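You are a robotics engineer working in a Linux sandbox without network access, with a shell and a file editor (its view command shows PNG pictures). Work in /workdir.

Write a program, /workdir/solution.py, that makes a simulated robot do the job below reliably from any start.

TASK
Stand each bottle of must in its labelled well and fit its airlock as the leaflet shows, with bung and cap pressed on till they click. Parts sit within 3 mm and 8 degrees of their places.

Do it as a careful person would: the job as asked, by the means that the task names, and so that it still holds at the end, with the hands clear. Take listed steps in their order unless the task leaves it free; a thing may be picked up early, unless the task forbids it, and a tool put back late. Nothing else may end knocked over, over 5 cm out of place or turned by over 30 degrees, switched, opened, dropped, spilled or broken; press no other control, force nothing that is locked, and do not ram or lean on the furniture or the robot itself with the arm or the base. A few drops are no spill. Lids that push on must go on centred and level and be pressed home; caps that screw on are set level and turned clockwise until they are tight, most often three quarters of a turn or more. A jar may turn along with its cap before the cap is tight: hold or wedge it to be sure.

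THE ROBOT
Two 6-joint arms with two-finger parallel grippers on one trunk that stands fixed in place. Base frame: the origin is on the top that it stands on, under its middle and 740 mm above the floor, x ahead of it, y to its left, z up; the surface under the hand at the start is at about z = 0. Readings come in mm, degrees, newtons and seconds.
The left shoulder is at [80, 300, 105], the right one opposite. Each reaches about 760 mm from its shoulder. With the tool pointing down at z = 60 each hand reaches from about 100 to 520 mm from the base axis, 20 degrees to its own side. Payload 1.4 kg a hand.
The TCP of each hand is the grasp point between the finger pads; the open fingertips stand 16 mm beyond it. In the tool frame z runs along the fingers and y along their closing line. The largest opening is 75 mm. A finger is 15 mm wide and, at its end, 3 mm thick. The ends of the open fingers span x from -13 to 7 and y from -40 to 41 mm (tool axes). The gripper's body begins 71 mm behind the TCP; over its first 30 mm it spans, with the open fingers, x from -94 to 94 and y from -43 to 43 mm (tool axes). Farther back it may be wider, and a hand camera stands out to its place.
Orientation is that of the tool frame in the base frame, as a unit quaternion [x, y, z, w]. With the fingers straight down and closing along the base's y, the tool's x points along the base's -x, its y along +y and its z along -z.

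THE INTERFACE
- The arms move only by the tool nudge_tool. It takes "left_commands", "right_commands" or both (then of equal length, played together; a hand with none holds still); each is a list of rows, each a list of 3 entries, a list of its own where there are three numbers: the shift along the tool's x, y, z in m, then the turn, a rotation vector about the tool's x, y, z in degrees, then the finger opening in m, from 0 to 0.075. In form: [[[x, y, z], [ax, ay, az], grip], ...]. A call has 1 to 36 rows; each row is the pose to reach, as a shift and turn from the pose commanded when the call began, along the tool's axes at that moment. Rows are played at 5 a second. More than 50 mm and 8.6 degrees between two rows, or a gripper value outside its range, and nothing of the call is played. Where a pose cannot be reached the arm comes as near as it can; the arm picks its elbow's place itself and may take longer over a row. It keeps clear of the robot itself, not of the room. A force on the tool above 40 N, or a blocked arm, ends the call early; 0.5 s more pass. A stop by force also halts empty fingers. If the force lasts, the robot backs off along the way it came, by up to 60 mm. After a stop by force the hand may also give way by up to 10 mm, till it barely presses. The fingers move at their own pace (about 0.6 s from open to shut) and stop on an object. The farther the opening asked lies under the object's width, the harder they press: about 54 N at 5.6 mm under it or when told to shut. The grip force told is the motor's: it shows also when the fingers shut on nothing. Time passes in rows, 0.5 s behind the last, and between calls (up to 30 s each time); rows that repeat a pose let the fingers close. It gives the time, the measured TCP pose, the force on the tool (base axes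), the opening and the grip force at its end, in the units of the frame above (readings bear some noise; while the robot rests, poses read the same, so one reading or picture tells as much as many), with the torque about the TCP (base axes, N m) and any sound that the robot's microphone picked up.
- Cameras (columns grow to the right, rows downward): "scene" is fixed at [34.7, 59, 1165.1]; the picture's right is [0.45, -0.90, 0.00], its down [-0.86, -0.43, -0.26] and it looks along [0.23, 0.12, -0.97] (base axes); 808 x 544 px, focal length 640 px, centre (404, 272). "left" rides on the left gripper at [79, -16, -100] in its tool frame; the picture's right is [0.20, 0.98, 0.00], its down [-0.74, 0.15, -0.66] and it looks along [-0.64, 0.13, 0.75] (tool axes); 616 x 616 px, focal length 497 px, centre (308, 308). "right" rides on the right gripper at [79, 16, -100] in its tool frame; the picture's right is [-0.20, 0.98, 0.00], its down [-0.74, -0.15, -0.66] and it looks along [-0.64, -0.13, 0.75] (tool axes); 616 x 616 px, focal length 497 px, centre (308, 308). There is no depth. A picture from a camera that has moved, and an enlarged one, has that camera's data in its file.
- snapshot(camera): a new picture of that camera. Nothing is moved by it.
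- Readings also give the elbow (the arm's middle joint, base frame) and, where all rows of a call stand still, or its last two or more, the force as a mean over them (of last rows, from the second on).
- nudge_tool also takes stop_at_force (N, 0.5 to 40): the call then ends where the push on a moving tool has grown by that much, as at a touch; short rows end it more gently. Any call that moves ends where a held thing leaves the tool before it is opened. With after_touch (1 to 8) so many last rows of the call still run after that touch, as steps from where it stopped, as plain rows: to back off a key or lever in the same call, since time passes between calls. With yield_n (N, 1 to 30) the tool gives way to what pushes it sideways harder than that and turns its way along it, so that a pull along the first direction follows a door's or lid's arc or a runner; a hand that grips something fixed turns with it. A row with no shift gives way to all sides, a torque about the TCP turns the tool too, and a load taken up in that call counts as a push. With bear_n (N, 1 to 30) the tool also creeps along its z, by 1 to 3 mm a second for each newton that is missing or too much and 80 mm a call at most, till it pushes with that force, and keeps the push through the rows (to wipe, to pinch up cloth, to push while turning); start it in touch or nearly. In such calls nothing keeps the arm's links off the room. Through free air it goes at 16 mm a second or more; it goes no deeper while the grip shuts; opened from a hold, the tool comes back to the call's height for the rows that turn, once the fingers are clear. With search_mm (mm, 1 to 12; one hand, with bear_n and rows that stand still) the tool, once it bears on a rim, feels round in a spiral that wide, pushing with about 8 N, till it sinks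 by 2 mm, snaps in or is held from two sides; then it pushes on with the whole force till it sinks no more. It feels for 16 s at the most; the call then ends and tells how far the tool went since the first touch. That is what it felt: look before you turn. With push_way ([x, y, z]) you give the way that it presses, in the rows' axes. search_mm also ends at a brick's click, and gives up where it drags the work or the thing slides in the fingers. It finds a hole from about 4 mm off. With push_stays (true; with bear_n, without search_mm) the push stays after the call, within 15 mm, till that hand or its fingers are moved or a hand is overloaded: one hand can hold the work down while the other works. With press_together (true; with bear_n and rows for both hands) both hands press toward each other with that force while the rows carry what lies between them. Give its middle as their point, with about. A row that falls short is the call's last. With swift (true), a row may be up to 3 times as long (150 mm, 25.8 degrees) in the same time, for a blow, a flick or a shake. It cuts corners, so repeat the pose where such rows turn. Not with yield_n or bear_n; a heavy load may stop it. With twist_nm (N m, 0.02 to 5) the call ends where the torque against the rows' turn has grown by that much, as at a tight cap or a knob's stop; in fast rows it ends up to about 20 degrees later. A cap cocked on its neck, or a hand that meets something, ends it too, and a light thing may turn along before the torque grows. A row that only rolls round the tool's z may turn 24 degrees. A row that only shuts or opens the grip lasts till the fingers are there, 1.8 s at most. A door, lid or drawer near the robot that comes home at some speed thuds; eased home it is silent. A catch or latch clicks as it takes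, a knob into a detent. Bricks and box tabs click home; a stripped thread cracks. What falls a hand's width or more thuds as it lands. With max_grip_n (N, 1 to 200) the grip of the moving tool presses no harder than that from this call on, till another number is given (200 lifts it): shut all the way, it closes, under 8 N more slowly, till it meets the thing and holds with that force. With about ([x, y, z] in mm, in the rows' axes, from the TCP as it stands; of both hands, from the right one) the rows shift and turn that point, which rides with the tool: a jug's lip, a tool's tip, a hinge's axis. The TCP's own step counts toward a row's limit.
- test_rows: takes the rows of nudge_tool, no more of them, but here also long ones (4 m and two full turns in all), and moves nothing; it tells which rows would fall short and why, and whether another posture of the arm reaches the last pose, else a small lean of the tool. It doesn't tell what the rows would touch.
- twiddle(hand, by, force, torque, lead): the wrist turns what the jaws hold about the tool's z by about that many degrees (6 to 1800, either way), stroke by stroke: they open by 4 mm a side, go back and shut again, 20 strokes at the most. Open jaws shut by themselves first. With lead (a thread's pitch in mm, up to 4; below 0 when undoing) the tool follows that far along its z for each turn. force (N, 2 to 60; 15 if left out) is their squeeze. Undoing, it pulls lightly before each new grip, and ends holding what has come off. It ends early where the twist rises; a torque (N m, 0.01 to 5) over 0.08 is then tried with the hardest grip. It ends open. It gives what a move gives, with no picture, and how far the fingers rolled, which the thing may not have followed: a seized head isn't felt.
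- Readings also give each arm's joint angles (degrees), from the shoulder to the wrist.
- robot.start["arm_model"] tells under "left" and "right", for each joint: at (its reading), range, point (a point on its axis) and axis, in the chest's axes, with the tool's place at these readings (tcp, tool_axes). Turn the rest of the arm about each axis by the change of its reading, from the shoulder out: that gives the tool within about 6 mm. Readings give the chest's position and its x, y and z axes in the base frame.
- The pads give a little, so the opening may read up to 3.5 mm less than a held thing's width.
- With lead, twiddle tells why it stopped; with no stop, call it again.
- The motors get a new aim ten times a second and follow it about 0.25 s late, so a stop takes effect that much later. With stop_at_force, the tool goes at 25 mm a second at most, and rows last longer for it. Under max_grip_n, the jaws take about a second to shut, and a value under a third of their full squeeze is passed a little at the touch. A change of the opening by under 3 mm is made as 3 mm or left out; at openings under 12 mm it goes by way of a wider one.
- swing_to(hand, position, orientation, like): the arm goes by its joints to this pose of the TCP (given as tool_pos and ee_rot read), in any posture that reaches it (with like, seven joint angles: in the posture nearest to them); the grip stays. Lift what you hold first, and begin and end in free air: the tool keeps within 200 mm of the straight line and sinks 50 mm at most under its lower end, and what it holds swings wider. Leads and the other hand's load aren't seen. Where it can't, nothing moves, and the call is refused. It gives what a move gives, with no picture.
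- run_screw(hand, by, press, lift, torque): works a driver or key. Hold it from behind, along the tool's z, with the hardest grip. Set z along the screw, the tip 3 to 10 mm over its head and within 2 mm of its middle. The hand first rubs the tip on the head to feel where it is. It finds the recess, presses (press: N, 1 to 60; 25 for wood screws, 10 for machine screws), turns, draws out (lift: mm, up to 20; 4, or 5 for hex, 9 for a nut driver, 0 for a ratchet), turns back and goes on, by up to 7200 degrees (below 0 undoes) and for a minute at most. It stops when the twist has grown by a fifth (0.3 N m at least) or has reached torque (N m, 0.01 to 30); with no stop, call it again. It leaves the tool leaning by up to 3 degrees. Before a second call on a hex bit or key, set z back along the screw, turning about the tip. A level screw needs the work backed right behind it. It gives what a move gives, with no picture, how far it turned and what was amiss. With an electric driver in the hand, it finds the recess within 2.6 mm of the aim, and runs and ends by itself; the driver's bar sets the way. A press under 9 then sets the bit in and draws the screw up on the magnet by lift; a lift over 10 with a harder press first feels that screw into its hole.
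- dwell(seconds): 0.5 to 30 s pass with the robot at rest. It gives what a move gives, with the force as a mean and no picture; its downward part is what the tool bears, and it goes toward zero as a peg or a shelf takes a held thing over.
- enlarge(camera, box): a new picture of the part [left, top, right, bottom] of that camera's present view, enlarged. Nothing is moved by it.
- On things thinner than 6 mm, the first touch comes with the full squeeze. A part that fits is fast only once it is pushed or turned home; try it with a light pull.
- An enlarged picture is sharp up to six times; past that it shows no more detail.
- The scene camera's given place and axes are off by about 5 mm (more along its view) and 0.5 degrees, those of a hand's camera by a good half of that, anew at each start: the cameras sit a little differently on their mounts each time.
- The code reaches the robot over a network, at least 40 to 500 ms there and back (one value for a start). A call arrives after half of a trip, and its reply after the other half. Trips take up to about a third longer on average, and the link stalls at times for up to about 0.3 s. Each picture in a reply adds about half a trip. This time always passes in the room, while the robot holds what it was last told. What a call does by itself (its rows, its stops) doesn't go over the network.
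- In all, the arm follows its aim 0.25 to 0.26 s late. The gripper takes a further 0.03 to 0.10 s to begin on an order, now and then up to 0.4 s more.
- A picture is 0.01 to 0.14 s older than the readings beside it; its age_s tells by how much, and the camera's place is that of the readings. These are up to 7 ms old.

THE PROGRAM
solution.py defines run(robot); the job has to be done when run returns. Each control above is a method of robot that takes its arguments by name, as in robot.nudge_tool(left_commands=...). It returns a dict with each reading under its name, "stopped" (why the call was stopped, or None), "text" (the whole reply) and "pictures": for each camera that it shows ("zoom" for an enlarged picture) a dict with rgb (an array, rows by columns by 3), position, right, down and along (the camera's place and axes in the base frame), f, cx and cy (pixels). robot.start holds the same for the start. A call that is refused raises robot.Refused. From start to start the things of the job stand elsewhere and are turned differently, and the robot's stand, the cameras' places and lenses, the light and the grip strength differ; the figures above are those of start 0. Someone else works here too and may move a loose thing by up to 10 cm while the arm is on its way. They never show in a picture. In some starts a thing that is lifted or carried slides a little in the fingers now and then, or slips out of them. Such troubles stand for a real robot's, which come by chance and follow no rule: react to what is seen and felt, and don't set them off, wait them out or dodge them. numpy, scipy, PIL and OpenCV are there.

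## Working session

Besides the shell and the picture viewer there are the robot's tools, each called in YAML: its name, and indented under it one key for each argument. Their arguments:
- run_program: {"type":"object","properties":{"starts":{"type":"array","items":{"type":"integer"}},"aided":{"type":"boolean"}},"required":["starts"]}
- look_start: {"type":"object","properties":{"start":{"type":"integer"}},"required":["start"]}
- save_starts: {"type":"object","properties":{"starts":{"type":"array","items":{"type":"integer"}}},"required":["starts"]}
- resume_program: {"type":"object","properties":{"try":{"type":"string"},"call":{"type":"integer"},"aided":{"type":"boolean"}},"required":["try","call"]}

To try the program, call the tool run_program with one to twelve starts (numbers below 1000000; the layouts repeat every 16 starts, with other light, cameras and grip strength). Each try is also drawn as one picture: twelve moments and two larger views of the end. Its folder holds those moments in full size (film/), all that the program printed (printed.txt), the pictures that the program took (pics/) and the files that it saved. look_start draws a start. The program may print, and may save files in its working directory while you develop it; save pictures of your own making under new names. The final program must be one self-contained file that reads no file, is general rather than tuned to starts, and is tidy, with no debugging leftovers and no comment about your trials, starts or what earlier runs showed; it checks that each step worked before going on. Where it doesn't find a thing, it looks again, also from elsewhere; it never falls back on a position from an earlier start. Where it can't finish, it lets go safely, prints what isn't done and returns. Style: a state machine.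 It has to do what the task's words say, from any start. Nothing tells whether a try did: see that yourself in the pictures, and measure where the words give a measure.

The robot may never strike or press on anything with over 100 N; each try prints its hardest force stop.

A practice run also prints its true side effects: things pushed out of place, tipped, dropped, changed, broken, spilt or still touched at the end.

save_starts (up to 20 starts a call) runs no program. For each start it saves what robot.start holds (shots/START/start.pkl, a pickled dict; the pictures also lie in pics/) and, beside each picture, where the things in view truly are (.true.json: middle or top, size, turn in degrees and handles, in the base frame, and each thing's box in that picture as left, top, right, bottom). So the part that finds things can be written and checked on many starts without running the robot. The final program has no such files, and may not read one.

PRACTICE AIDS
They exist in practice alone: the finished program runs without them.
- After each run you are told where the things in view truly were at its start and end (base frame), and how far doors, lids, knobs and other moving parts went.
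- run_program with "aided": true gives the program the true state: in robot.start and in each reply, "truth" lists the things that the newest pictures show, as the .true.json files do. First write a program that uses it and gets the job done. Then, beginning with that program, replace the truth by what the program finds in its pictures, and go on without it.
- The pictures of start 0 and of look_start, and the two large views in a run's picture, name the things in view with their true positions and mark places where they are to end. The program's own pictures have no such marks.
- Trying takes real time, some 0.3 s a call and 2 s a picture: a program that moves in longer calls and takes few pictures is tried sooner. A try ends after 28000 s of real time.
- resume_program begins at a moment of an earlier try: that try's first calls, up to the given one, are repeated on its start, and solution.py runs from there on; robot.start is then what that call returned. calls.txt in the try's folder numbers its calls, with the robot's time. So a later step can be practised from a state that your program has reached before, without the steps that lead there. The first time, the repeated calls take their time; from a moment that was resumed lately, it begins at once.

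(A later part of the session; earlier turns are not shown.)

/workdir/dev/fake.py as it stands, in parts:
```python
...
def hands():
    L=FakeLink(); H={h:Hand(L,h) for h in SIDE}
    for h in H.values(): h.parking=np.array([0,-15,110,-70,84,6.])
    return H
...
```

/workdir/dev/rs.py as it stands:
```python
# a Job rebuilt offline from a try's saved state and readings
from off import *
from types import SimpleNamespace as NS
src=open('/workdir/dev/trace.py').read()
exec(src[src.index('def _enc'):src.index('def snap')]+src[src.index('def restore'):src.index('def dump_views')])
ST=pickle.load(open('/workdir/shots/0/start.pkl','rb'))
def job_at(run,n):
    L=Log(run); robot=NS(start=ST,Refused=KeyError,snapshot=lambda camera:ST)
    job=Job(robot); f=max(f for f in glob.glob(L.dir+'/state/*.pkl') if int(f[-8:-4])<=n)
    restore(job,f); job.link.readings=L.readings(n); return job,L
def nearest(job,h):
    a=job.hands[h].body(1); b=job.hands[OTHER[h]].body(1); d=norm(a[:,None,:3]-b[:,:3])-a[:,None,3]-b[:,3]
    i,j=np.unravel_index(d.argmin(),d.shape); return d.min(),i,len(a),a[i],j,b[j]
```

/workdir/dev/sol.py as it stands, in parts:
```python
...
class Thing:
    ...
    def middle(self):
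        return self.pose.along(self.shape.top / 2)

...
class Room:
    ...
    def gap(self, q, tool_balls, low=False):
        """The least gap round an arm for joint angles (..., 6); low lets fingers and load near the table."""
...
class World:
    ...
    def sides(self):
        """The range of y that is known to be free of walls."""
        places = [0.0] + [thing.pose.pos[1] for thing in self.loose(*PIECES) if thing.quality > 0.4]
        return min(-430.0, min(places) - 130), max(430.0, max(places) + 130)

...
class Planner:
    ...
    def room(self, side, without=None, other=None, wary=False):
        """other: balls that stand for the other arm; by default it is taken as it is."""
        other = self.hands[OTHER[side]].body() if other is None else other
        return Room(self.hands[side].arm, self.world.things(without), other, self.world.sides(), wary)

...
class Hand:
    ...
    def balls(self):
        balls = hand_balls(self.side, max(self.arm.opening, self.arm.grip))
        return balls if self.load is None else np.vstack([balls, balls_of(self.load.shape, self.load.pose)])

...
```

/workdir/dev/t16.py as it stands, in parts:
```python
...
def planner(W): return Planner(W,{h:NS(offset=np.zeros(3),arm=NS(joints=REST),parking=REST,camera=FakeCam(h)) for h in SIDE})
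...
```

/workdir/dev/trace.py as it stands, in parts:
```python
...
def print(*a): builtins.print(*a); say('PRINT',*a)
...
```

View /workdir/v/a.png

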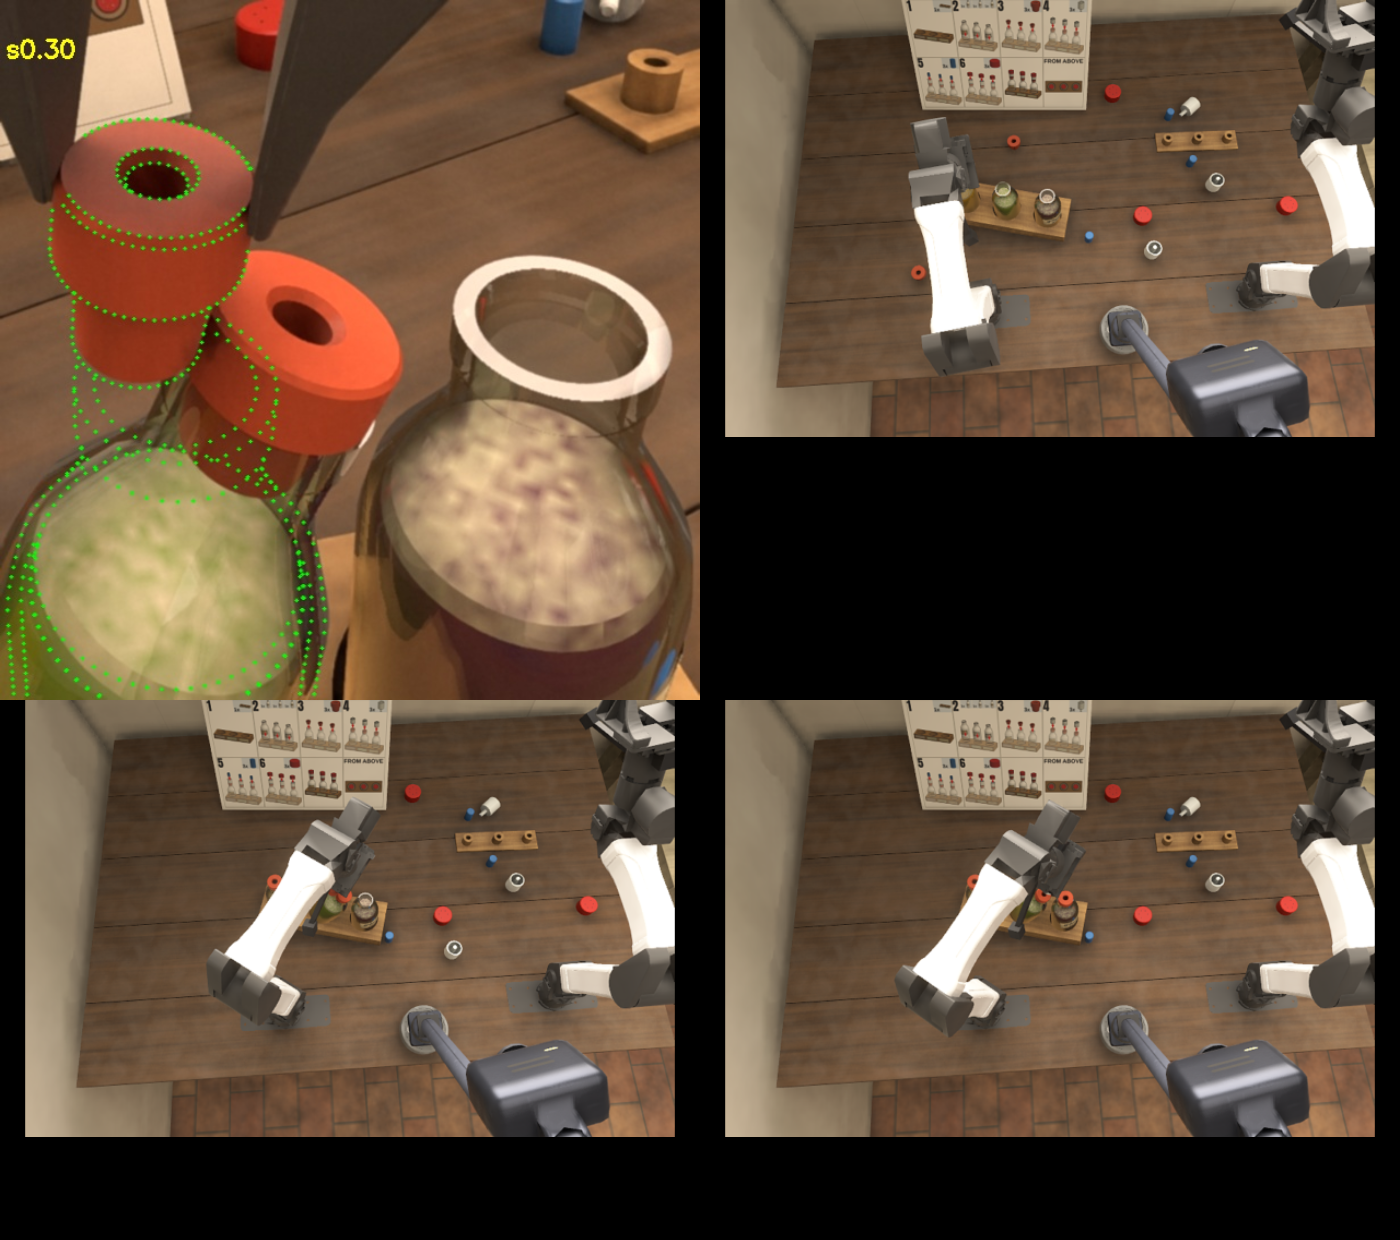

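```bash
cd /workdir; export OMP_NUM_THREADS=1 OPENBLAS_NUM_THREADS=1; cat > dev/t51.py <<'E'
from rs import *
job,L=job_at('042_start80',368)
W=job.world
b=[t for t in W.others if t.name=='bung' and t.middle[1]>400]
print('sides with',W.sides())
for t in b: W.others.remove(t)
print('sides without',W.sides())
h=job.hands['left']; print(job.planner.room('left').gap(h.arm.joints,h.balls()))
E
python3 dev/t51.py; grep -h "map +.*holder.* - .*holder" runs/0[34]*/dev.txt | cut -c1-200 | head -20; grep -c . /dev/null; grep -n "left the tool" runs/0[2-4]*/dev.txt | cut -c1-160
```

```text
sides with (np.float64(-556.3335322124472), np.float64(576.0207566211889))
sides without (np.float64(-556.3335322124472), 430.0)
-87.8525869146128
[14]   map + holder(221,-92)0.53 leaflet(707,-60)0.63 rack(452,-507)0.64 plum(425,41)0.20 quince(448,-90)0.31 bung(171,-246)0.87 cup(318,-557)0.63 cup(143,-570)0.62 cup~(419,-206)0.40 bell(304,-265)0.
[18]   map + holder(452,184)0.30 leaflet(696,179)0.63 rack(432,-123)0.96 plum(218,413)0.24 grape(130,627)0.50 quince(500,333)0.50 bung(194,535)0.85 bung(380,306)0.78 cup(573,-119)0.90 cup(215,49)0.63 
[14]   map + holder(305,-205)0.53 leaflet(624,-216)0.73 rack(437,-530)0.82 plum(150,-217)0.34 grape(130,84)0.48 quince(432,-10)0.46 bung(118,-7)0.92 bung(576,95)0.85 bung(202,-33)0.82 cup(575,-503)0.8
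[20]   map + holder(282,237)0.53 leaflet(659,215)0.71 rack(442,-242)0.77 plum(361,-12)0.47 grape(481,440)0.28 bung(463,212)0.90 cup~(531,-234)0.86 cup(162,-88)0.65 bell(516,-182)0.94 bell(383,-217)0.6
[14]   map + holder(341,271)0.35 grape(310,625)0.66 quince(197,278)0.65 bung(502,633)0.81 cup(215,160)0.72 cup~(274,520)0.42 cup~(614,0)0.36 bell(499,-274)0.95 cap(457,-176)0.95 cap(117,-5)0.93 cap(17
[19]   map + holder(298,76)0.41 leaflet(563,611)0.30 rack(441,-319)0.95 plum(514,-83)0.16 grape(174,317)0.64 bung(368,304)0.94 bung(136,-9)0.93 bung(269,403)0.79 cup(628,-250)0.82 cup(386,-150)0.62 cu
[72]   map + holder(284,134)0.97 leaflet(696,83)0.81 rack(513,-132)0.77 plum(412,80)0.65 grape(509,277)0.66 bung(411,282)0.94 bung(111,132)0.93 bung(305,360)0.90 cup(130,-186)0.91 cup(428,-283)0.87 cu
[90]   map + holder(299,-27)0.90 rack(436,-372)0.91 plum(234,213)0.49 bung(286,428)0.93 cup(469,-219)0.84 cup(174,-532)0.77 bell(152,-126)0.95 bell(360,-309)0.95 bell(196,-408)0.81 cap(273,-378)0.95 c
[88]   map + holder(316,-6)0.97 leaflet(688,-99)0.61 rack(444,-323)0.83 plum(488,148)0.63 grape(576,338)0.80 bung(118,143)0.93 bung(480,271)0.90 bung(320,215)0.81 cup(142,-78)0.88 cup(419,60)0.85 cup(
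[20]   map + holder(281,76)0.53 leaflet(660,36)0.68 rack(426,-317)0.82 plum(416,438)0.58 grape(166,322)0.63 quince(443,65)0.64 bung(262,407)0.86 bung(359,306)0.84 bung(125,-4)0.82 cup(613,-251)0.92 cu
[86]   map + holder(299,72)0.87 leaflet(672,24)0.65 rack(443,-321)0.83 plum(429,437)0.76 grape(179,320)0.67 quince(456,63)0.65 bung(373,304)0.94 bung(275,405)0.94 bung(137,-6)0.89 cup(628,-254)0.93 cu
[79]   map + holder(216,226)0.87 leaflet(710,399)0.82 rack(422,10)0.81 plum(352,526)0.83 grape(424,807)0.51 quince(434,676)0.69 bung(216,748)0.94 bung(277,784)0.93 bung(128,484)0.71 cup(416,53)0.92 cu
[83]   map + holder(259,-53)0.97 leaflet(616,-120)0.74 rack(436,-292)0.73 plum(213,282)0.49 grape(450,398)0.78 bung(408,195)0.94 bung(404,122)0.94 bung(321,130)0.89 cup(237,-278)0.75 cup(149,-277)0.63
[211]   map + holder(250,-56)0.97 - holder(259,-53) quince(199,107) missing []
[77]   map + holder(211,-118)0.95 rack(444,-523)0.87 plum(421,25)0.65 grape(109,65)0.40 quince(438,-107)0.66 bung(448,162)0.94 bung(163,-266)0.94 bung(521,244)0.92 cup(135,-585)0.84 cup(308,-575)0.81 
[20]   map + holder(331,62)0.34 rack(443,-375)0.96 plum(238,211)0.68 grape(329,240)0.82 quince(446,396)0.72 bung(293,424)0.94 bung(535,201)0.82 cup(471,-222)0.83 cup(175,-532)0.81 cup~(611,176)0.48 be
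[86]   map + holder(298,-28)0.88 bung(477,57)0.94 bell(152,-127)0.95 - holder(331,62) cup(611,176) missing []
[17]   map + holder(348,112)0.28 rack(354,-78)0.60 plum(672,-406)0.18 grape(317,655)0.57 bung(506,659)0.83 bung(91,575)0.79 bung(468,266)0.30 cup(356,-113)0.92 cup(601,19)0.91 cup(215,182)0.83 bell(49
[75]   map + holder(350,186)0.79 rack(359,-92)0.71 plum(233,387)0.19 grape(319,643)0.69 quince(203,294)0.61 bung(471,254)0.94 bung(507,648)0.93 bung(92,563)0.85 cup(360,-127)0.94 cup(606,6)0.84 cup(21
[20]   map + holder(465,189)0.31 rack(436,-118)0.84 plum(229,421)0.26 grape(135,633)0.44 quince(507,338)0.53 bung(200,542)0.80 cup(577,-114)0.90 cup~(351,-29)0.80 cup(220,54)0.79 bell(505,-119)0.95 be
0
runs/034_start61/dev.txt:344:[391]    text: stopped in row 14 (left hand): the held thing left the tool; the commanded pose is now the measured one ['stopped in
runs/034_start61/dev.txt:345:[391] PRINT Setback in lay_down: the left arm was stopped: stopped in row 14 (left hand): the held thing left the tool; the command
runs/042_start66/dev.txt:544:[610]    text: stopped in row 14 (left hand): the held thing left the tool; the commanded pose is now the measured one ['heard: thu
runs/042_start66/dev.txt:545:[611] PRINT Setback in carry: the left arm was stopped: stopped in row 14 (left hand): the held thing left the tool; the commanded 
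runs/042_start68/dev.txt:147:[257]    text: stopped in row 6 (left hand): the held thing left the tool; the commanded pose is now the measured one ['stopped in 
runs/042_start68/dev.txt:148:[258] PRINT Setback in fetch: the left arm was stopped: stopped in row 6 (left hand): the held thing left the tool; the commanded p
runs/042_start71/dev.txt:153:[275]    text: stopped in row 8 (left hand): the held thing left the tool; the commanded pose is now the measured one ['stopped in 
runs/042_start71/dev.txt:154:[276] PRINT Setback in fetch: the left arm was stopped: stopped in row 8 (left hand): the held thing left the tool; the commanded p
```

```bash
cd /workdir; cat src/40_shapes.py src/50_vision.py
```

```text
# ---------------------------------------------------------------------------------------------
# What the things look like
# ---------------------------------------------------------------------------------------------

# A colour is a list of boxes in (lightness, redness, yellowness): logarithms of ratios to the
# colour of the table, which cancels the light and the camera's cast.
COLOURS = {
    "red": [((-1.6, 1.0), (0.28, 2.0), (-0.35, 0.45))],
    "scarlet": [((-0.3, 1.0), (0.25, 2.0), (-0.35, -0.01))],
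    "orange": [((-0.4, 1.0), (0.28, 0.85), (0.01, 0.35))],
    "blue": [((-1.2, 1.0), (-1.2, -0.38), (-0.9, -0.32))],
    "white": [((0.08, 1.5), (-0.32, -0.075), (-0.3, -0.04))],
    "grey": [((-0.8, 1.5), (-0.32, -0.075), (-0.3, -0.04))],
    "wood": [((0.15, 0.95), (-0.07, 0.08), (0.085, 0.26)), ((0.42, 0.95), (-0.14, 0.0), (0.06, 0.26))],
    "plum": [((-1.5, -0.4), (0.08, 0.6), (-0.5, -0.02))],
    "grape": [((-1.3, 0.1), (-0.5, -0.09), (0.15, 1.3))],
    "quince": [((-1.2, 0.1), (-0.03, 0.22), (0.28, 1.6))],
    "plum foam": [((-0.45, 0.8), (-0.2, -0.05), (-0.13, 0.035))],
    "grape foam": [((-0.5, 0.9), (-0.4, -0.15), (-0.01, 0.4))],
    "quince foam": [((-0.4, 0.9), (-0.16, -0.03), (0.04, 0.4))],
    "table": [((-0.5, 0.35), (-0.06, 0.06), (-0.07, 0.075))],
}
DOTS = {"plum": ((0.15, 2.0), (-2.0, 0.08)), "grape": ((-2.0, -0.07), (0.2, 3.0)), "quince": ((0.07, 0.7), (0.35, 3.0))}
SOFTNESS = np.array([0.2, 0.04, 0.04])


def arc(radius, z, first=-165, last=165, count=12):
    """Points on a level circle; the angle 0 lies along x."""
    angles = np.radians(np.linspace(first, last, count))
    return np.stack([radius * np.cos(angles), radius * np.sin(angles), np.full(count, float(z))], -1)


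def rim(radius, low, high, margin):
    """Points just outside (or inside) the silhouette of an upright cylinder that is seen from -x."""
    r = radius + margin
    return np.vstack([arc(r, high + margin / 2, -90, 90, 9), arc(r, low - margin / 2, 90, 270, 9),
                      arc(r, (low + high) / 2, -90, 90, 2)])


def lattice(xs, ys, zs):
    return np.array(list(itertools.product(xs, ys, zs)), float)


class Lathe:
    """A turned solid about z. Its profile (radius, z) runs from the axis at the foot to that at the top."""

    def __init__(self, profile):
        self.profile = np.array(profile, float)
        steps = np.diff(self.profile, axis=0)
        self.lengths = norm(steps)
        self.facing = unit(np.stack([steps[:, 1], -steps[:, 0]], -1))
        self.radius, self.top = self.profile.max(0)
        self.pivot = self.top / 2
        section = np.zeros((int(self.top * 10) + 5, int(self.radius * 10) + 5), np.uint8)
        cv2.fillPoly(section, [np.round(self.profile * 10 + [0, 2]).astype(np.int32)], 1)
        self.section = cv2.erode(section, np.ones((3, 3), np.uint8)) > 0

    def blocks(self, points, ways):
        """Whether the rays from these points run into the solid."""
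        reach = np.arange(0.5, 2.6 * self.radius, max(0.5, self.radius / 30))
        spots = points[:, None] + ways[:, None] * reach[:, None]
        rows = np.clip(np.round(spots[..., 2] * 10 + 2).astype(int), 0, self.section.shape[0] - 1)
        columns = np.minimum(np.round(norm(spots[..., :2]) * 10).astype(int), self.section.shape[1] - 1)
        return self.section[rows, columns].any(1)

    def outline(self, eye, step):
        """Points and tangents of the edges that show from eye: limbs, rims and creases."""
        off, side = max(norm(eye[:2]), 1e-6), heading(eye)
        parts = []
        for k, ((r, z), (out, up)) in enumerate(zip(self.profile, self.facing)):
            if k and r > 0.5:
                angles = np.linspace(-180, 180, max(8, int(6.3 * r / step)), endpoint=False)
                both = self.facing[k - 1:k + 1]
                seen = both[:, :1] * (off * np.cos(np.radians(angles)) - r) + both[:, 1:] * (eye[2] - z) > 0
                bend = np.linalg.det(both)
                shown = ((seen[0] ^ seen[1]) & (bend > 0)) | (seen.all(0) & (abs(bend) > 0.45))
                normal = unit(both.sum(0))
                local = np.array([[r, 0, z], [0, 1, 0], [normal[0], 0, normal[1]]])
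                parts.append(local @ about(2, angles[shown] + side).swapaxes(1, 2))
            if out > 0.05 and self.lengths[k] > 1.5 and abs(r - up * (eye[2] - z) / out) < off:
                angle = np.degrees(np.arccos((r - up * (eye[2] - z) / out) / off))
                count = max(1, int(self.lengths[k] / step))
                local = np.tile([[r, 0, z], [-up, 0, out], [out, 0, up]], (count, 1, 1))
                local[:, 0] += local[:, 1] * self.lengths[k] * (np.arange(count)[:, None] + 0.5) / count
                parts += [local @ about(2, side + sign * angle).T for sign in (1, -1)]
        points, tangents, normals = np.concatenate(parts).swapaxes(0, 1)
        free = ~self.blocks(points + 0.1 * normals, unit(eye - points))
        return points[free], tangents[free]

    def hulls(self):
        """Convex clouds of points that together make up the silhouette."""
        return [np.vstack([arc(r0, z0, count=16), arc(r1, z1, count=16)])
                for (r0, z0), (r1, z1) in zip(self.profile, self.profile[1:]) if z1 > z0]


class Clear:
    """Turned solids that show through one another."""

    def __init__(self, *solids):
        self.solids = solids
        self.radius, self.top = solids[0].radius, solids[0].top
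        self.pivot = 0.75 * self.top
        self.hulls = solids[0].hulls

    def outline(self, eye, step):
        return [np.vstack(part) for part in zip(*(solid.outline(eye, step) for solid in self.solids))]


class Squeezed:
    """A turned solid that is pressed to a share of its width along y."""

    def __init__(self, solid, share):
        self.solid, self.scale = solid, np.array([1.0, share, 1.0])
        self.radius, self.top, self.pivot = solid.radius, solid.top, solid.pivot

    def outline(self, eye, step):
        return [part * self.scale for part in self.solid.outline(eye / self.scale, step)]

    def hulls(self):
        return [cloud * self.scale for cloud in self.solid.hulls()]


class Portion:
    """The edges of a turned solid that lie above a height and outside a radius."""

    def __init__(self, solid, above=0.0, outside=0.0):
        self.solid, self.above, self.outside = solid, above, outside
        self.radius, self.top, self.pivot = solid.radius, solid.top, (above + solid.top) / 2
        self.hulls = solid.hulls

    def outline(self, eye, step):
        points, tangents = self.solid.outline(eye, step)
        kept = (points[:, 2] >= self.above) & (norm(points[:, :2]) >= self.outside)
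        return points[kept], tangents[kept]


class Block:
    """A box on the table, long along x, with round wells in its top."""

    def __init__(self, size, wells=(), well_radius=0.0):
        self.size, self.wells, self.well_radius = np.array(size, float), wells, well_radius
        self.radius, self.top = norm(self.size[:2]) / 2, self.size[2]
        self.pivot = self.top

    def outline(self, eye, step):
        half, middle = self.size / 2, self.top / 2 * UP
        points, tangents = [], []
        for along, first, second in np.eye(3)[[[0, 1, 2], [1, 2, 0], [2, 0, 1]]]:
            for a, b in itertools.product((first, -first), (second, -second)):
                centre = middle + (a + b) * half
                if max(a @ (eye - centre), b @ (eye - centre)) > 0 and (a + b)[2] >= 0:
                    spread = np.arange(step - along @ half, along @ half, 2 * step)
                    points.append(centre + spread[:, None] * along)
                    tangents.append(np.tile(along, (len(spread), 1)))
        for x in self.wells:
            circle = arc(1.0, 0.0, -177, 177, int(6.3 * self.well_radius / step))
            points.append(circle * self.well_radius + [x, 0, self.top])
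            tangents.append(np.cross(UP, circle))
        return np.vstack(points), np.vstack(tangents)

    def hulls(self):
        x, y = self.size[:2] / 2
        return [lattice((-x, x), (-y, y), (0, self.top))]


BUNG = Lathe([(0, 0), (11.2, 0), (11.6, 16), (16.1, 16), (16.1, 27), (15.1, 28), (6.5, 28), (5, 26.5), (5, 8), (0, 8)])
CUP = Lathe([(0, 0), (4.6, 0), (4.6, 20.5), (17.1, 20.5), (17.1, 54.9), (16.1, 55.9), (14, 55.9), (14, 24),
             (4.6, 24), (4.6, 62.8), (3.4, 64), (0, 64)])
BELL = Lathe([(0, 0), (9.5, 0), (9.5, 31.6), (8, 33.1), (0, 33.1)])
CAP = Lathe([(0, 0), (20.65, 0), (20.65, 22.5), (19.15, 24), (0, 24)])
BOTTLE = Clear(Lathe([(0, 0), (28, 0), (30, 3), (30, 86), (28.4, 95), (23.4, 103), (18.4, 113), (15.5, 121),
                      (15.5, 133.5), (16.55, 133.5), (16.55, 142), (13.3, 142), (13.3, 100), (0, 100)]),
               Lathe([(0, 4), (27.4, 4), (27.4, 88.3), (25.55, 92.3), (25.35, 92.3), (24.35, 97.5), (0, 97.5)]))
WELLS, WELL_FLOOR = (-96.0, 0.0, 96.0), 10.0
HOLDER = Block((288, 96, 38), WELLS, 32.5)
RACK = Block((202, 52, 8))
EASEL = Block((420, 193, 265))
FLAVOURS = ("plum", "grape", "quince")


def easel_face(across, up):
    """Points on the leaflet, which leans back; up runs from 0 at its foot to 1 at its top."""
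    return np.array([[x, -96.5 + 150 * u, 265 * u] for x in across for u in up])


def label(well, side):
    """Points on the dot and on the paper of a well's label, if it is on the holder's side y = side * 48."""
    dot = lattice(28.5 + np.array([-3, 0, 3]), [48], (15.5, 18.5, 21.5))
    return [points * [side, side, 1] + [well, 0, 0] for points in (dot, lattice(range(-34, 20, 6), [48], (8.5, 28.5)))]


def bottle_probes(flavour):
    return [(arc(18, 96.5, -110, 110, 10), f"{flavour} foam", 0.5),
            (np.vstack([arc(25, z, 115, 245, 5) for z in (12, 24, 72, 84)]), flavour, 0.5),
            (rim(30, 0, 90, 5), f"{flavour} foam", -0.5), (rim(30, 0, 90, 5), flavour, -0.5)]


@dataclass(frozen=True, eq=False)
class Kind:
    """Probes are (points, colour, weight). Those of a round thing are given as seen from -x."""
    name: str
    shape: object
    count: int
    probes: list
    yaws: tuple = ()
    rest: Pose = field(default_factory=lambda: Pose(np.zeros(3)))


KINDS = {kind.name: kind for kind in [
    Kind("leaflet", EASEL, 1,
         [(easel_face(range(-195, 196, 39), (0.04, 0.25, 0.5, 0.75, 0.96)), "white", 1.0),
          (np.vstack([easel_face(range(-195, 196, 26), (-0.05, 1.05)),
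                      easel_face((-224, 224), np.linspace(0, 1, 10))]), "white", -1.0)]),
    Kind("holder", HOLDER, 1,
         [(np.vstack([lattice(range(-135, 136, 30), (-41, 41), [38]), lattice((-137, -48, 48, 137), (-20, 0, 20), [38])]),
           "wood", 1.0),
          (np.vstack([lattice(range(-135, 136, 30), (-56, 56), [38]), lattice((-152, 152), range(-40, 41, 20), [38])]),
           "wood", -1.0)], tuple(range(0, 180, 4))),
    Kind("rack", RACK, 1,
         [(lattice(range(-95, 96, 19), (-19, 19), [8]), "wood", 1.0),
          (np.vstack([lattice(range(-95, 96, 19), (-35, 35), [8]), lattice((-110, 110), range(-20, 21, 10), [8])]),
           "wood", -1.0)], tuple(range(0, 180, 6))),
    *[Kind(flavour, BOTTLE, 1, bottle_probes(flavour)) for flavour in FLAVOURS],
    Kind("bung", BUNG, 3, [(arc(11, 28), "orange", 0.6), (rim(16, 16, 28, -3), "red", 0.4),
                           (rim(16, 6, 28, 3), "red", -1.0)]),
    Kind("cup", CUP, 3, [(arc(15.4, 55.9, count=16), "white", 0.6), (rim(17.2, 20.5, 55.9, -3), "grey", 0.4),
                         (arc(10, 55.9), "white", -0.3), (rim(17.2, 20.5, 55.9, 3.5), "grey", -1.0)]),
    Kind("bell", BELL, 3, [(rim(9.5, 0, 33, -3), "blue", 1.0), (rim(9.5, 0, 33, 3), "blue", -1.0)]),
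    Kind("cap", CAP, 3, [(np.vstack([arc(6, 24, count=4), arc(15, 24)]), "scarlet", 0.6),
                         (rim(20.6, 0, 24, -3), "red", 0.4), (rim(20.6, 0, 24, 3), "red", -1.0)]),
]}
LYING = {kind.name: kind for kind in [
    Kind("cup", CUP, 3,
         [(lattice((-7, 0, 7, 14, 20), (-8, 0, 8), [28]), "white", 0.75),
          (lattice((-29, -25, -21), [0], [17.2]), "grey", 0.25),
          (np.vstack([lattice((-7, 6, 19), (-24, 24), [17.2]), lattice((-28, 36), (-12, 12), [17.2]),
                      lattice([41], [0], [17.2])]), "grey", -1.6)],
         tuple(range(0, 360, 10)), Pose(np.array([-32.0, 0.0, 17.2]), about(1, 90.0))),
]}
PART_KINDS = [KINDS[name] for name in ("bung", "cup", "bell", "cap")] + list(LYING.values())


# ---------------------------------------------------------------------------------------------
# Finding things in pictures
# ---------------------------------------------------------------------------------------------

def camera_pose(picture):
    u, _, vt = np.linalg.svd(np.array([picture["right"], picture["down"], picture["along"]], float).T)
    return Pose(np.array(picture["position"], float), u @ vt)


def optics(picture):
    """Focal length, centre and size."""
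    return picture["f"], (picture["cx"] - 0.5, picture["cy"] - 0.5), picture["rgb"].shape[1::-1]


def tone(rgb, reference):
    """Lightness, redness and yellowness against a reference colour."""
    logs = np.log((rgb + 10) / (reference + 10)).astype(np.float32)
    return logs @ np.array([[1 / 3, 1, 0], [1 / 3, -1, 1], [1 / 3, 0, -1]], np.float32)


class Lens:
    """A pinhole camera: its pose, focal length, centre and picture size."""

    def __init__(self, eye, focal, centre, size):
        self.eye, self.focal, self.centre, self.size = eye, focal, np.array(centre), np.array(size)

    def project(self, points):
        local = self.eye.local(points)
        return self.centre + self.focal * local[..., :2] / np.maximum(local[..., 2:], 1e-3)

    def scale(self, point):
        """Pixels for each mm at a point."""
        return self.focal / max(self.eye.local(point)[2], 1.0)

    def inside(self, pixels, margin=2):
        return ((pixels >= margin) & (pixels <= self.size - 1 - margin)).all(-1)


class View(Lens):
    """A picture, with a mask of the parts of it that are hidden by something in front.
    doubt: how far (mm, degrees) a thing may lie from the place on the table at which it shows."""

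    def __init__(self, picture, camera=None, told=None, joints=None):
        """told: the camera's pose as the readings have it; joints: the readings of the arm that carries it."""
        self.camera, self.told, self.joints = camera, told or camera_pose(picture), joints
        super().__init__(camera.corrected(self, camera.error) if camera else self.told, *optics(picture))
        self.rgb = cv2.GaussianBlur(picture["rgb"].astype(np.float32), (0, 0), 0.8)
        self.hidden = np.zeros(self.rgb.shape[:2], np.uint8)
        self.close = joints is not None
        self.doubt = np.array([10, 10, 8, 3, 3, 8] if self.close else [8, 8, 0.5, 0.3, 0.3, 8])
        self.maps, self.found = {}, []

    @contextmanager
    def masking(self):
        """What is hidden within this block shows again after it."""
        hidden = self.hidden.copy()
        try:
            yield
        finally:
            self.hidden = hidden
< truncated lines 303-348 >
...colour not in self.maps:
            depths = [np.min([np.minimum(channel - low, high - channel) / np.float32(soft)
                              for channel, (low, high), soft in zip(self.maps["tone"], box, SOFTNESS)], 0)
                      for box in COLOURS[colour]]
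            self.maps[colour] = np.clip(np.max(depths, 0) + 0.5, 0, 1)
        return self.maps[colour]

    def ridges(self, pixels, normals, reach):
        """The contrast of the edges met from -reach to reach pixels along each normal, and where they lie."""
        steps = np.arange(-reach - 2.0, reach + 3.0)
        sideways = normals[:, ::-1] * [-1, 1]
        profile = 0.0
        for side in (-1.5, 1.5, 0.0):
            spots = ((pixels + side * sideways)[:, None] + normals[:, None] * steps[:, None]).astype(np.float32)
            profile = profile + cv2.remap(self.rgb, spots, None, cv2.INTER_LINEAR, borderMode=cv2.BORDER_REPLICATE) / 3
        slope = norm(profile[:, 2:] - profile[:, :-2]) / 2
        before, here, after = slope[:, :-2], slope[:, 1:-1], slope[:, 2:]
        contrast = here / (profile[:, 2:-2].mean(2) + 40) * ((here >= before) & (here > after))
        bend = np.minimum(before - 2 * here + after, -1e-6)
        return contrast * self.shows(spots[:, 2:-2]), steps[2:-2] + np.clip(0.5 * (before - after) / bend, -0.5, 0.5)

    def edges(self, pixels, normals, reach):
        """Offset along each normal to the best edge within about reach pixels, and its contrast."""
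        contrast, offsets = self.ridges(pixels, normals, int(reach) + 2)
        best = (np.sqrt(np.minimum(contrast, 0.2)) * np.exp(-0.5 * (offsets / reach) ** 2)).argmax(1)
        return offsets[np.arange(len(best)), best], contrast[np.arange(len(best)), best]


def rating(view, probes, origins, yaws, whole=True):
    """How well the colours fit a thing at each of these places; whole marks it down as far as it is out of sight."""
    if len(origins) * len(probes[0][0]) > 100000:
        parts = zip(np.array_split(origins, 8), np.array_split(yaws, 8))
        return np.concatenate([rating(view, probes, *part, whole) for part in parts])
    turns = about(2, yaws).swapaxes(1, 2)
    score, sight = 0.0, 1.0
    for points, colour, weight in probes:
        pixels = view.project(origins[:, None] + points @ turns)
        shown = view.shows(pixels)
        total = (view.lookup(view.likeness(colour), pixels) * shown).sum(1)
        score = score + weight * (total + (0.0 if weight > 0 else 0.5)) / (shown.sum(1) + 0.5)
        if weight > 0 and whole:
            sight = np.minimum(sight, shown.mean(1))
    return score * np.clip(2.5 * sight - 0.8, 0, 1)


def spaced(points, step):
    return points[(np.round(points[:, :2]) % step == 0).all(1)]


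def scan(view, kind, origins, least=0.3, most=6):
    """The best places among origins for a thing of this kind, as (score, pose)."""
    points, colour, _ = kind.probes[0]
    if kind.yaws:
        origins = spaced(origins, 6)
        middle = view.project(origins + points.mean(0)[2] * UP)
        width = int(0.4 * kind.shape.radius * view.scale(origins.mean(0))) + 1 if len(origins) else 1
        nearby = cv2.blur(view.likeness(colour) * (view.hidden == 0), (width, width))
        origins = origins[view.inside(middle) & (view.lookup(nearby, middle) > 0.15)]
        origins, yaws = np.repeat(origins, len(kind.yaws), 0), np.tile(kind.yaws, len(origins))
    else:
        yaws = heading((origins - view.eye.pos).T)
    for count in (3, 9):
        kept = rating(view, [(points[::max(1, len(points) // count)], colour, 1.0)], origins, yaws, False) > 0.25
        origins, yaws = origins[kept], yaws[kept]
    score = rating(view, kind.probes, origins, yaws)
    found = []
    while len(found) < most and len(score) and score.max() > least:
        best = score.argmax()
        found.append((score[best], Pose(origins[best], about(2, yaws[best]))))
        score[norm(origins - origins[best]) < 1.6 * kind.shape.radius] = 0.0
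    return found


@dataclass
class Fit:
    """A fitted pose; support is the share of its outline in sight that lies on edges."""
    pose: Pose
    support: float
    sight: float


def support(result):
    return result.support


def traced(view, shape, pose, step):
    """The outline of a shape in a view: its points, their pixels and the normals in the picture."""
    points, tangents = shape.outline(pose.local(view.eye.pos), step)
    pixels = view.project(pose.apply(points))
    along = unit(view.project(pose.apply(points + 0.1 * tangents)) - pixels)
    return pose.apply(points), pixels, along[:, ::-1] * [1, -1]


class Trace:
    """The part of a shape's outline that is in sight, and how it moves across its normals (pixels)
    for each mm and degree that the shape moves."""

    def __init__(self, view, shape, pose, spacing):
        self.pose, self.centre = pose, pose.along(shape.pivot)
        self.scale = view.scale(self.centre)
        points, pixels, normals = traced(view, shape, pose, max(spacing / self.scale, shape.radius / 25))
        shown = view.shows(pixels)
        self.sight, self.count = shown.mean(), shown.sum()
        points, self.pixels, self.normals = points[shown], pixels[shown], normals[shown]
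        outward = ((self.pixels - view.centre) * self.normals).sum(1, keepdims=True)
        pull = np.hstack([view.focal * self.normals, -outward]) / view.eye.local(points)[:, 2:] @ view.eye.rot.T
        self.slopes = np.hstack([pull, np.radians(np.cross(points - self.centre, pull))])

    def since(self, start):
        return np.concatenate([self.centre - (start @ self.pose.inverse()).apply(self.centre),
                               turn_vector(self.pose.rot @ start.rot.T)])

    def moved(self, change):
        return self.pose.turned(turn(change[3:]), self.centre).shifted(change[:3])


def fit(view, shape, pose, doubt, reaches=(3.0, 2.0, 1.2, 0.8, 0.5, 0.4), prior=None):
    """Pulls a shape's outline onto the edges. doubt: how far it may lie (mm, degrees) from prior."""
    prior, stiffness = prior or pose, np.diag(1 / np.square(doubt))
    for reach in reaches:
        trace = Trace(view, shape, pose, 2.5)
        if trace.count < 12:
            return Fit(pose, 0.0, trace.sight)
        width = max(reach * trace.scale, 2.0)
        offsets, contrast = view.edges(trace.pixels, trace.normals, width)
        change, noise, slopes = np.zeros(6), width / 4, trace.slopes
        for _ in range(5):
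            miss = offsets - slopes @ change
            weights = np.clip(contrast / 0.03, 0, 1) ** 2 / (1 + (miss / noise) ** 2) / (3 * noise) ** 2
            change = np.linalg.solve(slopes.T * weights @ slopes + stiffness,
                                     slopes.T @ (weights * offsets) - stiffness @ trace.since(prior))
        pose = trace.moved(change)
    met = abs(offsets - slopes @ change) < max(1.0, 0.2 * trace.scale)
    return Fit(pose, np.mean(met & (contrast > 0.015)), trace.sight)


def anneal(view, shape, pose, doubt):
    """The pose within doubt whose outline meets most edges, found by a cooling swarm of guesses."""
    trace = Trace(view, shape, pose, 6.0)
    if trace.count < 12:
        return pose
    random = np.random.default_rng(0)
    doubt, slopes = np.array(doubt, np.float32), trace.slopes.astype(np.float32)
    scatter = np.sqrt(np.square(slopes * doubt).sum(1).mean())
    reach = int(min(3 * scatter + 3, 120))
    contrast, _ = view.ridges(trace.pixels, trace.normals, reach)
    strength = np.clip((contrast - 0.008) / 0.04, 0, 1).astype(np.float32) ** 0.7
    rows = np.arange(trace.count) * strength.shape[1] + reach
    swarm = random.standard_normal((4000, 6), np.float32) * doubt
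    for blur in np.geomspace(max(scatter / 4, 1.5), max(0.15 * trace.scale, 0.8), 6):
        near = np.arange(-int(2.5 * blur), int(2.5 * blur) + 1)
        soft = np.exp(grey_dilation(np.log(strength + 1e-4), structure=-0.5 * (near[None] / blur) ** 2))
        score = soft.ravel()[rows + np.clip(np.rint(swarm @ slopes.T), -reach, reach).astype(int)].mean(1)
        score -= 0.006 * np.square(swarm / doubt).sum(1)
        elite = swarm[np.argsort(-score)[:60]]
        spread = np.linalg.cholesky(np.linalg.inv(slopes.T @ slopes / trace.count * 8 / blur ** 2 + np.diag(4 / doubt ** 2)))
        swarm = np.vstack([elite, np.repeat(elite, 20, 0) + random.standard_normal((1200, 6)) @ spread.T]).astype(np.float32)
    return trace.moved(elite[0].astype(float))


@dataclass(eq=False)
class Thing:
    """blur: how well (mm) its place is known; overhead: whether the scene camera has made it out."""
    name: str
    pose: Pose
    quality: float = 1.0
    blur: float = 0.0
    overhead: bool = False

    @property
    def shape(self):
        return KINDS[self.name].shape

    @property
    def middle(self):
        return self.pose.along(self.shape.top / 2)

    @property
    def lying(self):
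        return self.pose.axis[2] < 0.7

    def hulls(self):
        return [self.pose.apply(cloud) for cloud in self.shape.hulls()]


def look_alikes(pose):
    """The pose of a thing and, if it is a lying cup, that with its ends exchanged."""
    return [pose] if pose.axis[2] >= 0.7 else [pose, pose @ Pose(76.4 * UP, about(0, 180.0))]


def judged(view, kind, place):
    """The thing at a place that a scan found, rated by its colours, its edges and the table round it."""
    pose = place @ kind.rest
    quality = rating(view, kind.probes, place.pos[None], np.array([heading(place.rot[:, 0])]))[0]
    if quality > 0.2:
        result = max((fit(view, kind.shape, guess, view.doubt) for guess in look_alikes(pose)), key=support)
        ground = view.project(pose.along(kind.shape.top / 2) * [1, 1, 0] + arc(kind.shape.radius + 22, 0, count=24))
        table = view.lookup(view.likeness("table"), ground)[view.shows(ground)]
        quality *= min(0.2 + result.support, 1.0) * min(0.3 + 2.5 * table.sum() / (len(table) + 1), 1.0)
        quality *= 0.6 + 0.4 * len(table) / len(ground)
        pose = result.pose
    return Thing(kind.name, pose, quality)


def detect(view, kinds, origins, least=0.3):
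    """The things of these kinds in a view, best first. Each hides its pixels from those that follow."""
    options = [(judged(view, kind, place), kind, place) for kind in kinds for _, place in scan(view, kind, origins)]
    things = []
    with view.masking():
        for thing, kind, place in sorted(options, key=lambda option: -option[0].quality):
            if things and thing.quality > least / 2:
                thing = judged(view, kind, place)
            if thing.quality > least:
                things.append(thing)
                view.hide(thing.hulls(), 1.5)
    return things


def find_leaflet(views):
    """The leaflet, from all views together: white and not the table on its face, and not white round it."""
    places = lattice(range(545, 790, 15), range(-510, 620, 15), range(-110, -69, 5))
    origins, turns = places * [1, 1, 0], about(2, places[:, 2])
    totals = np.zeros((2, 3, len(places)))
    for view in views:
        for total, (points, colour, _) in zip(totals, KINDS["leaflet"].probes):
            pixels = view.project(origins[:, None] + points @ turns.swapaxes(1, 2))
            shown = view.shows(pixels)
            total += [shown.sum(1)] + [(view.lookup(view.likeness(name), pixels) * shown).sum(1) for name in (colour, "table")]
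        view.maps.clear()
    (count, white, table), (count_round, white_round, _) = totals
    score = (white - table) / (count + 10) - (white_round + 2) / (count_round + 5)
    best = score.argmax()
    return Thing("leaflet", Pose(origins[best], turns[best])) if score[best] > 0.1 else None


def likely_shifts(view, shape, pose, spread, count):
    """The shifts across the line of sight, up to spread (mm), that lay most of an outline on edges."""
    scale = view.scale(pose.along(shape.pivot))
    _, pixels, normals = traced(view, shape, pose, max(5 / scale, shape.radius / 20))
    step = spread * scale / 12
    shifts = lattice(np.arange(-12, 13), np.arange(-12, 13), [0])[:, :2] * step
    soft = cv2.GaussianBlur(view.rgb, (0, 0), 0.5 * step)
    spots = pixels + shifts[:, None]
    inner, outer = (view.lookup(soft, spots + way * max(step, 1.5) * normals) for way in (-1, 1))
    shown = view.shows(spots)
    contrast = np.minimum(norm(inner - outer) / ((inner + outer).mean(-1) / 2 + 40), 0.3) ** 0.5
    score = (contrast * shown).sum(1) / (shown.sum(1) + 0.1 * len(pixels) + 1)
    score *= 1 - 0.15 * (norm(shifts) / (spread * scale)) ** 2
    for _ in range(count):
        shift = shifts[score.argmax()]
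        score[norm(shifts - shift) < 4 * step] = 0.0
        yield view.eye.rot[:, :2] @ shift / scale


def locate(view, shape, pose, spread, lean=2.0):
    """Fits a shape that lies within about spread (mm) and lean (degrees) of pose."""
    local = min(spread / 2, 0.12 * shape.radius + 1)
    starts = [pose]
    if spread > 2 * local:
        starts += [pose.shifted(shift) for shift in likely_shifts(view, shape, pose, spread, 4)]
    results = []
    for start in starts:
        for share in (1.0, 0.5):
            start = anneal(view, shape, start, share * np.repeat([local, lean], 3))
        results.append(fit(view, shape, start, np.repeat([spread, lean], 3), (1.0, 0.7, 0.5, 0.4, 0.3), pose))
    return max(results, key=lambda result: result.support * min(result.sight / 0.2, 1.0)
               - 0.03 * (norm(result.pose.along(shape.pivot) - pose.along(shape.pivot)) / spread) ** 2)


def track(view, shape, pose, spread=4.0, lean=1.5):
    """Fits a shape that should lie close to pose, but may have slid."""
    near, far = (locate(view, shape, pose, scale * spread, scale * lean) for scale in (1, 3))
    return far if far.support > near.support + 0.06 else near


def could_hold(view, pose, flavour):
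    """Whether the colour of the must in the bottle at pose fits this flavour about as well as any."""
    foot, yaw = pose.along(90) - 90 * UP, heading(pose.pos - view.eye.pos)
    fits = {name: rating(view, KINDS[name].probes[1:2], foot[None], np.array([yaw]), False)[0] for name in FLAVOURS}
    return fits[flavour] > max(fits.values()) - 0.1


def read_labels(view, holder):
    """The wells by flavour, as far as the dots on their labels show."""
    eye = holder.local(view.eye.pos) - 18 * UP
    side, wells = np.sign(eye[1]), {}
    for well in WELLS:
        dot, paper = (view.project(holder.apply(points)) for points in label(well, side))
        if abs(eye[1]) - 48 < 0.25 * norm(eye) or not view.shows(dot).all() or view.shows(paper).mean() < 0.4:
            continue
        shade = tone(*(np.median(view.lookup(view.rgb, pixels[view.shows(pixels)]), 0) for pixels in (dot, paper)))
        for flavour, box in DOTS.items():
            if shade[0] < -0.15 and all(low < value < high for value, (low, high) in zip(shade[1:], box)):
                if flavour in wells:
                    return {}
                wells[flavour] = well
    return wells
```

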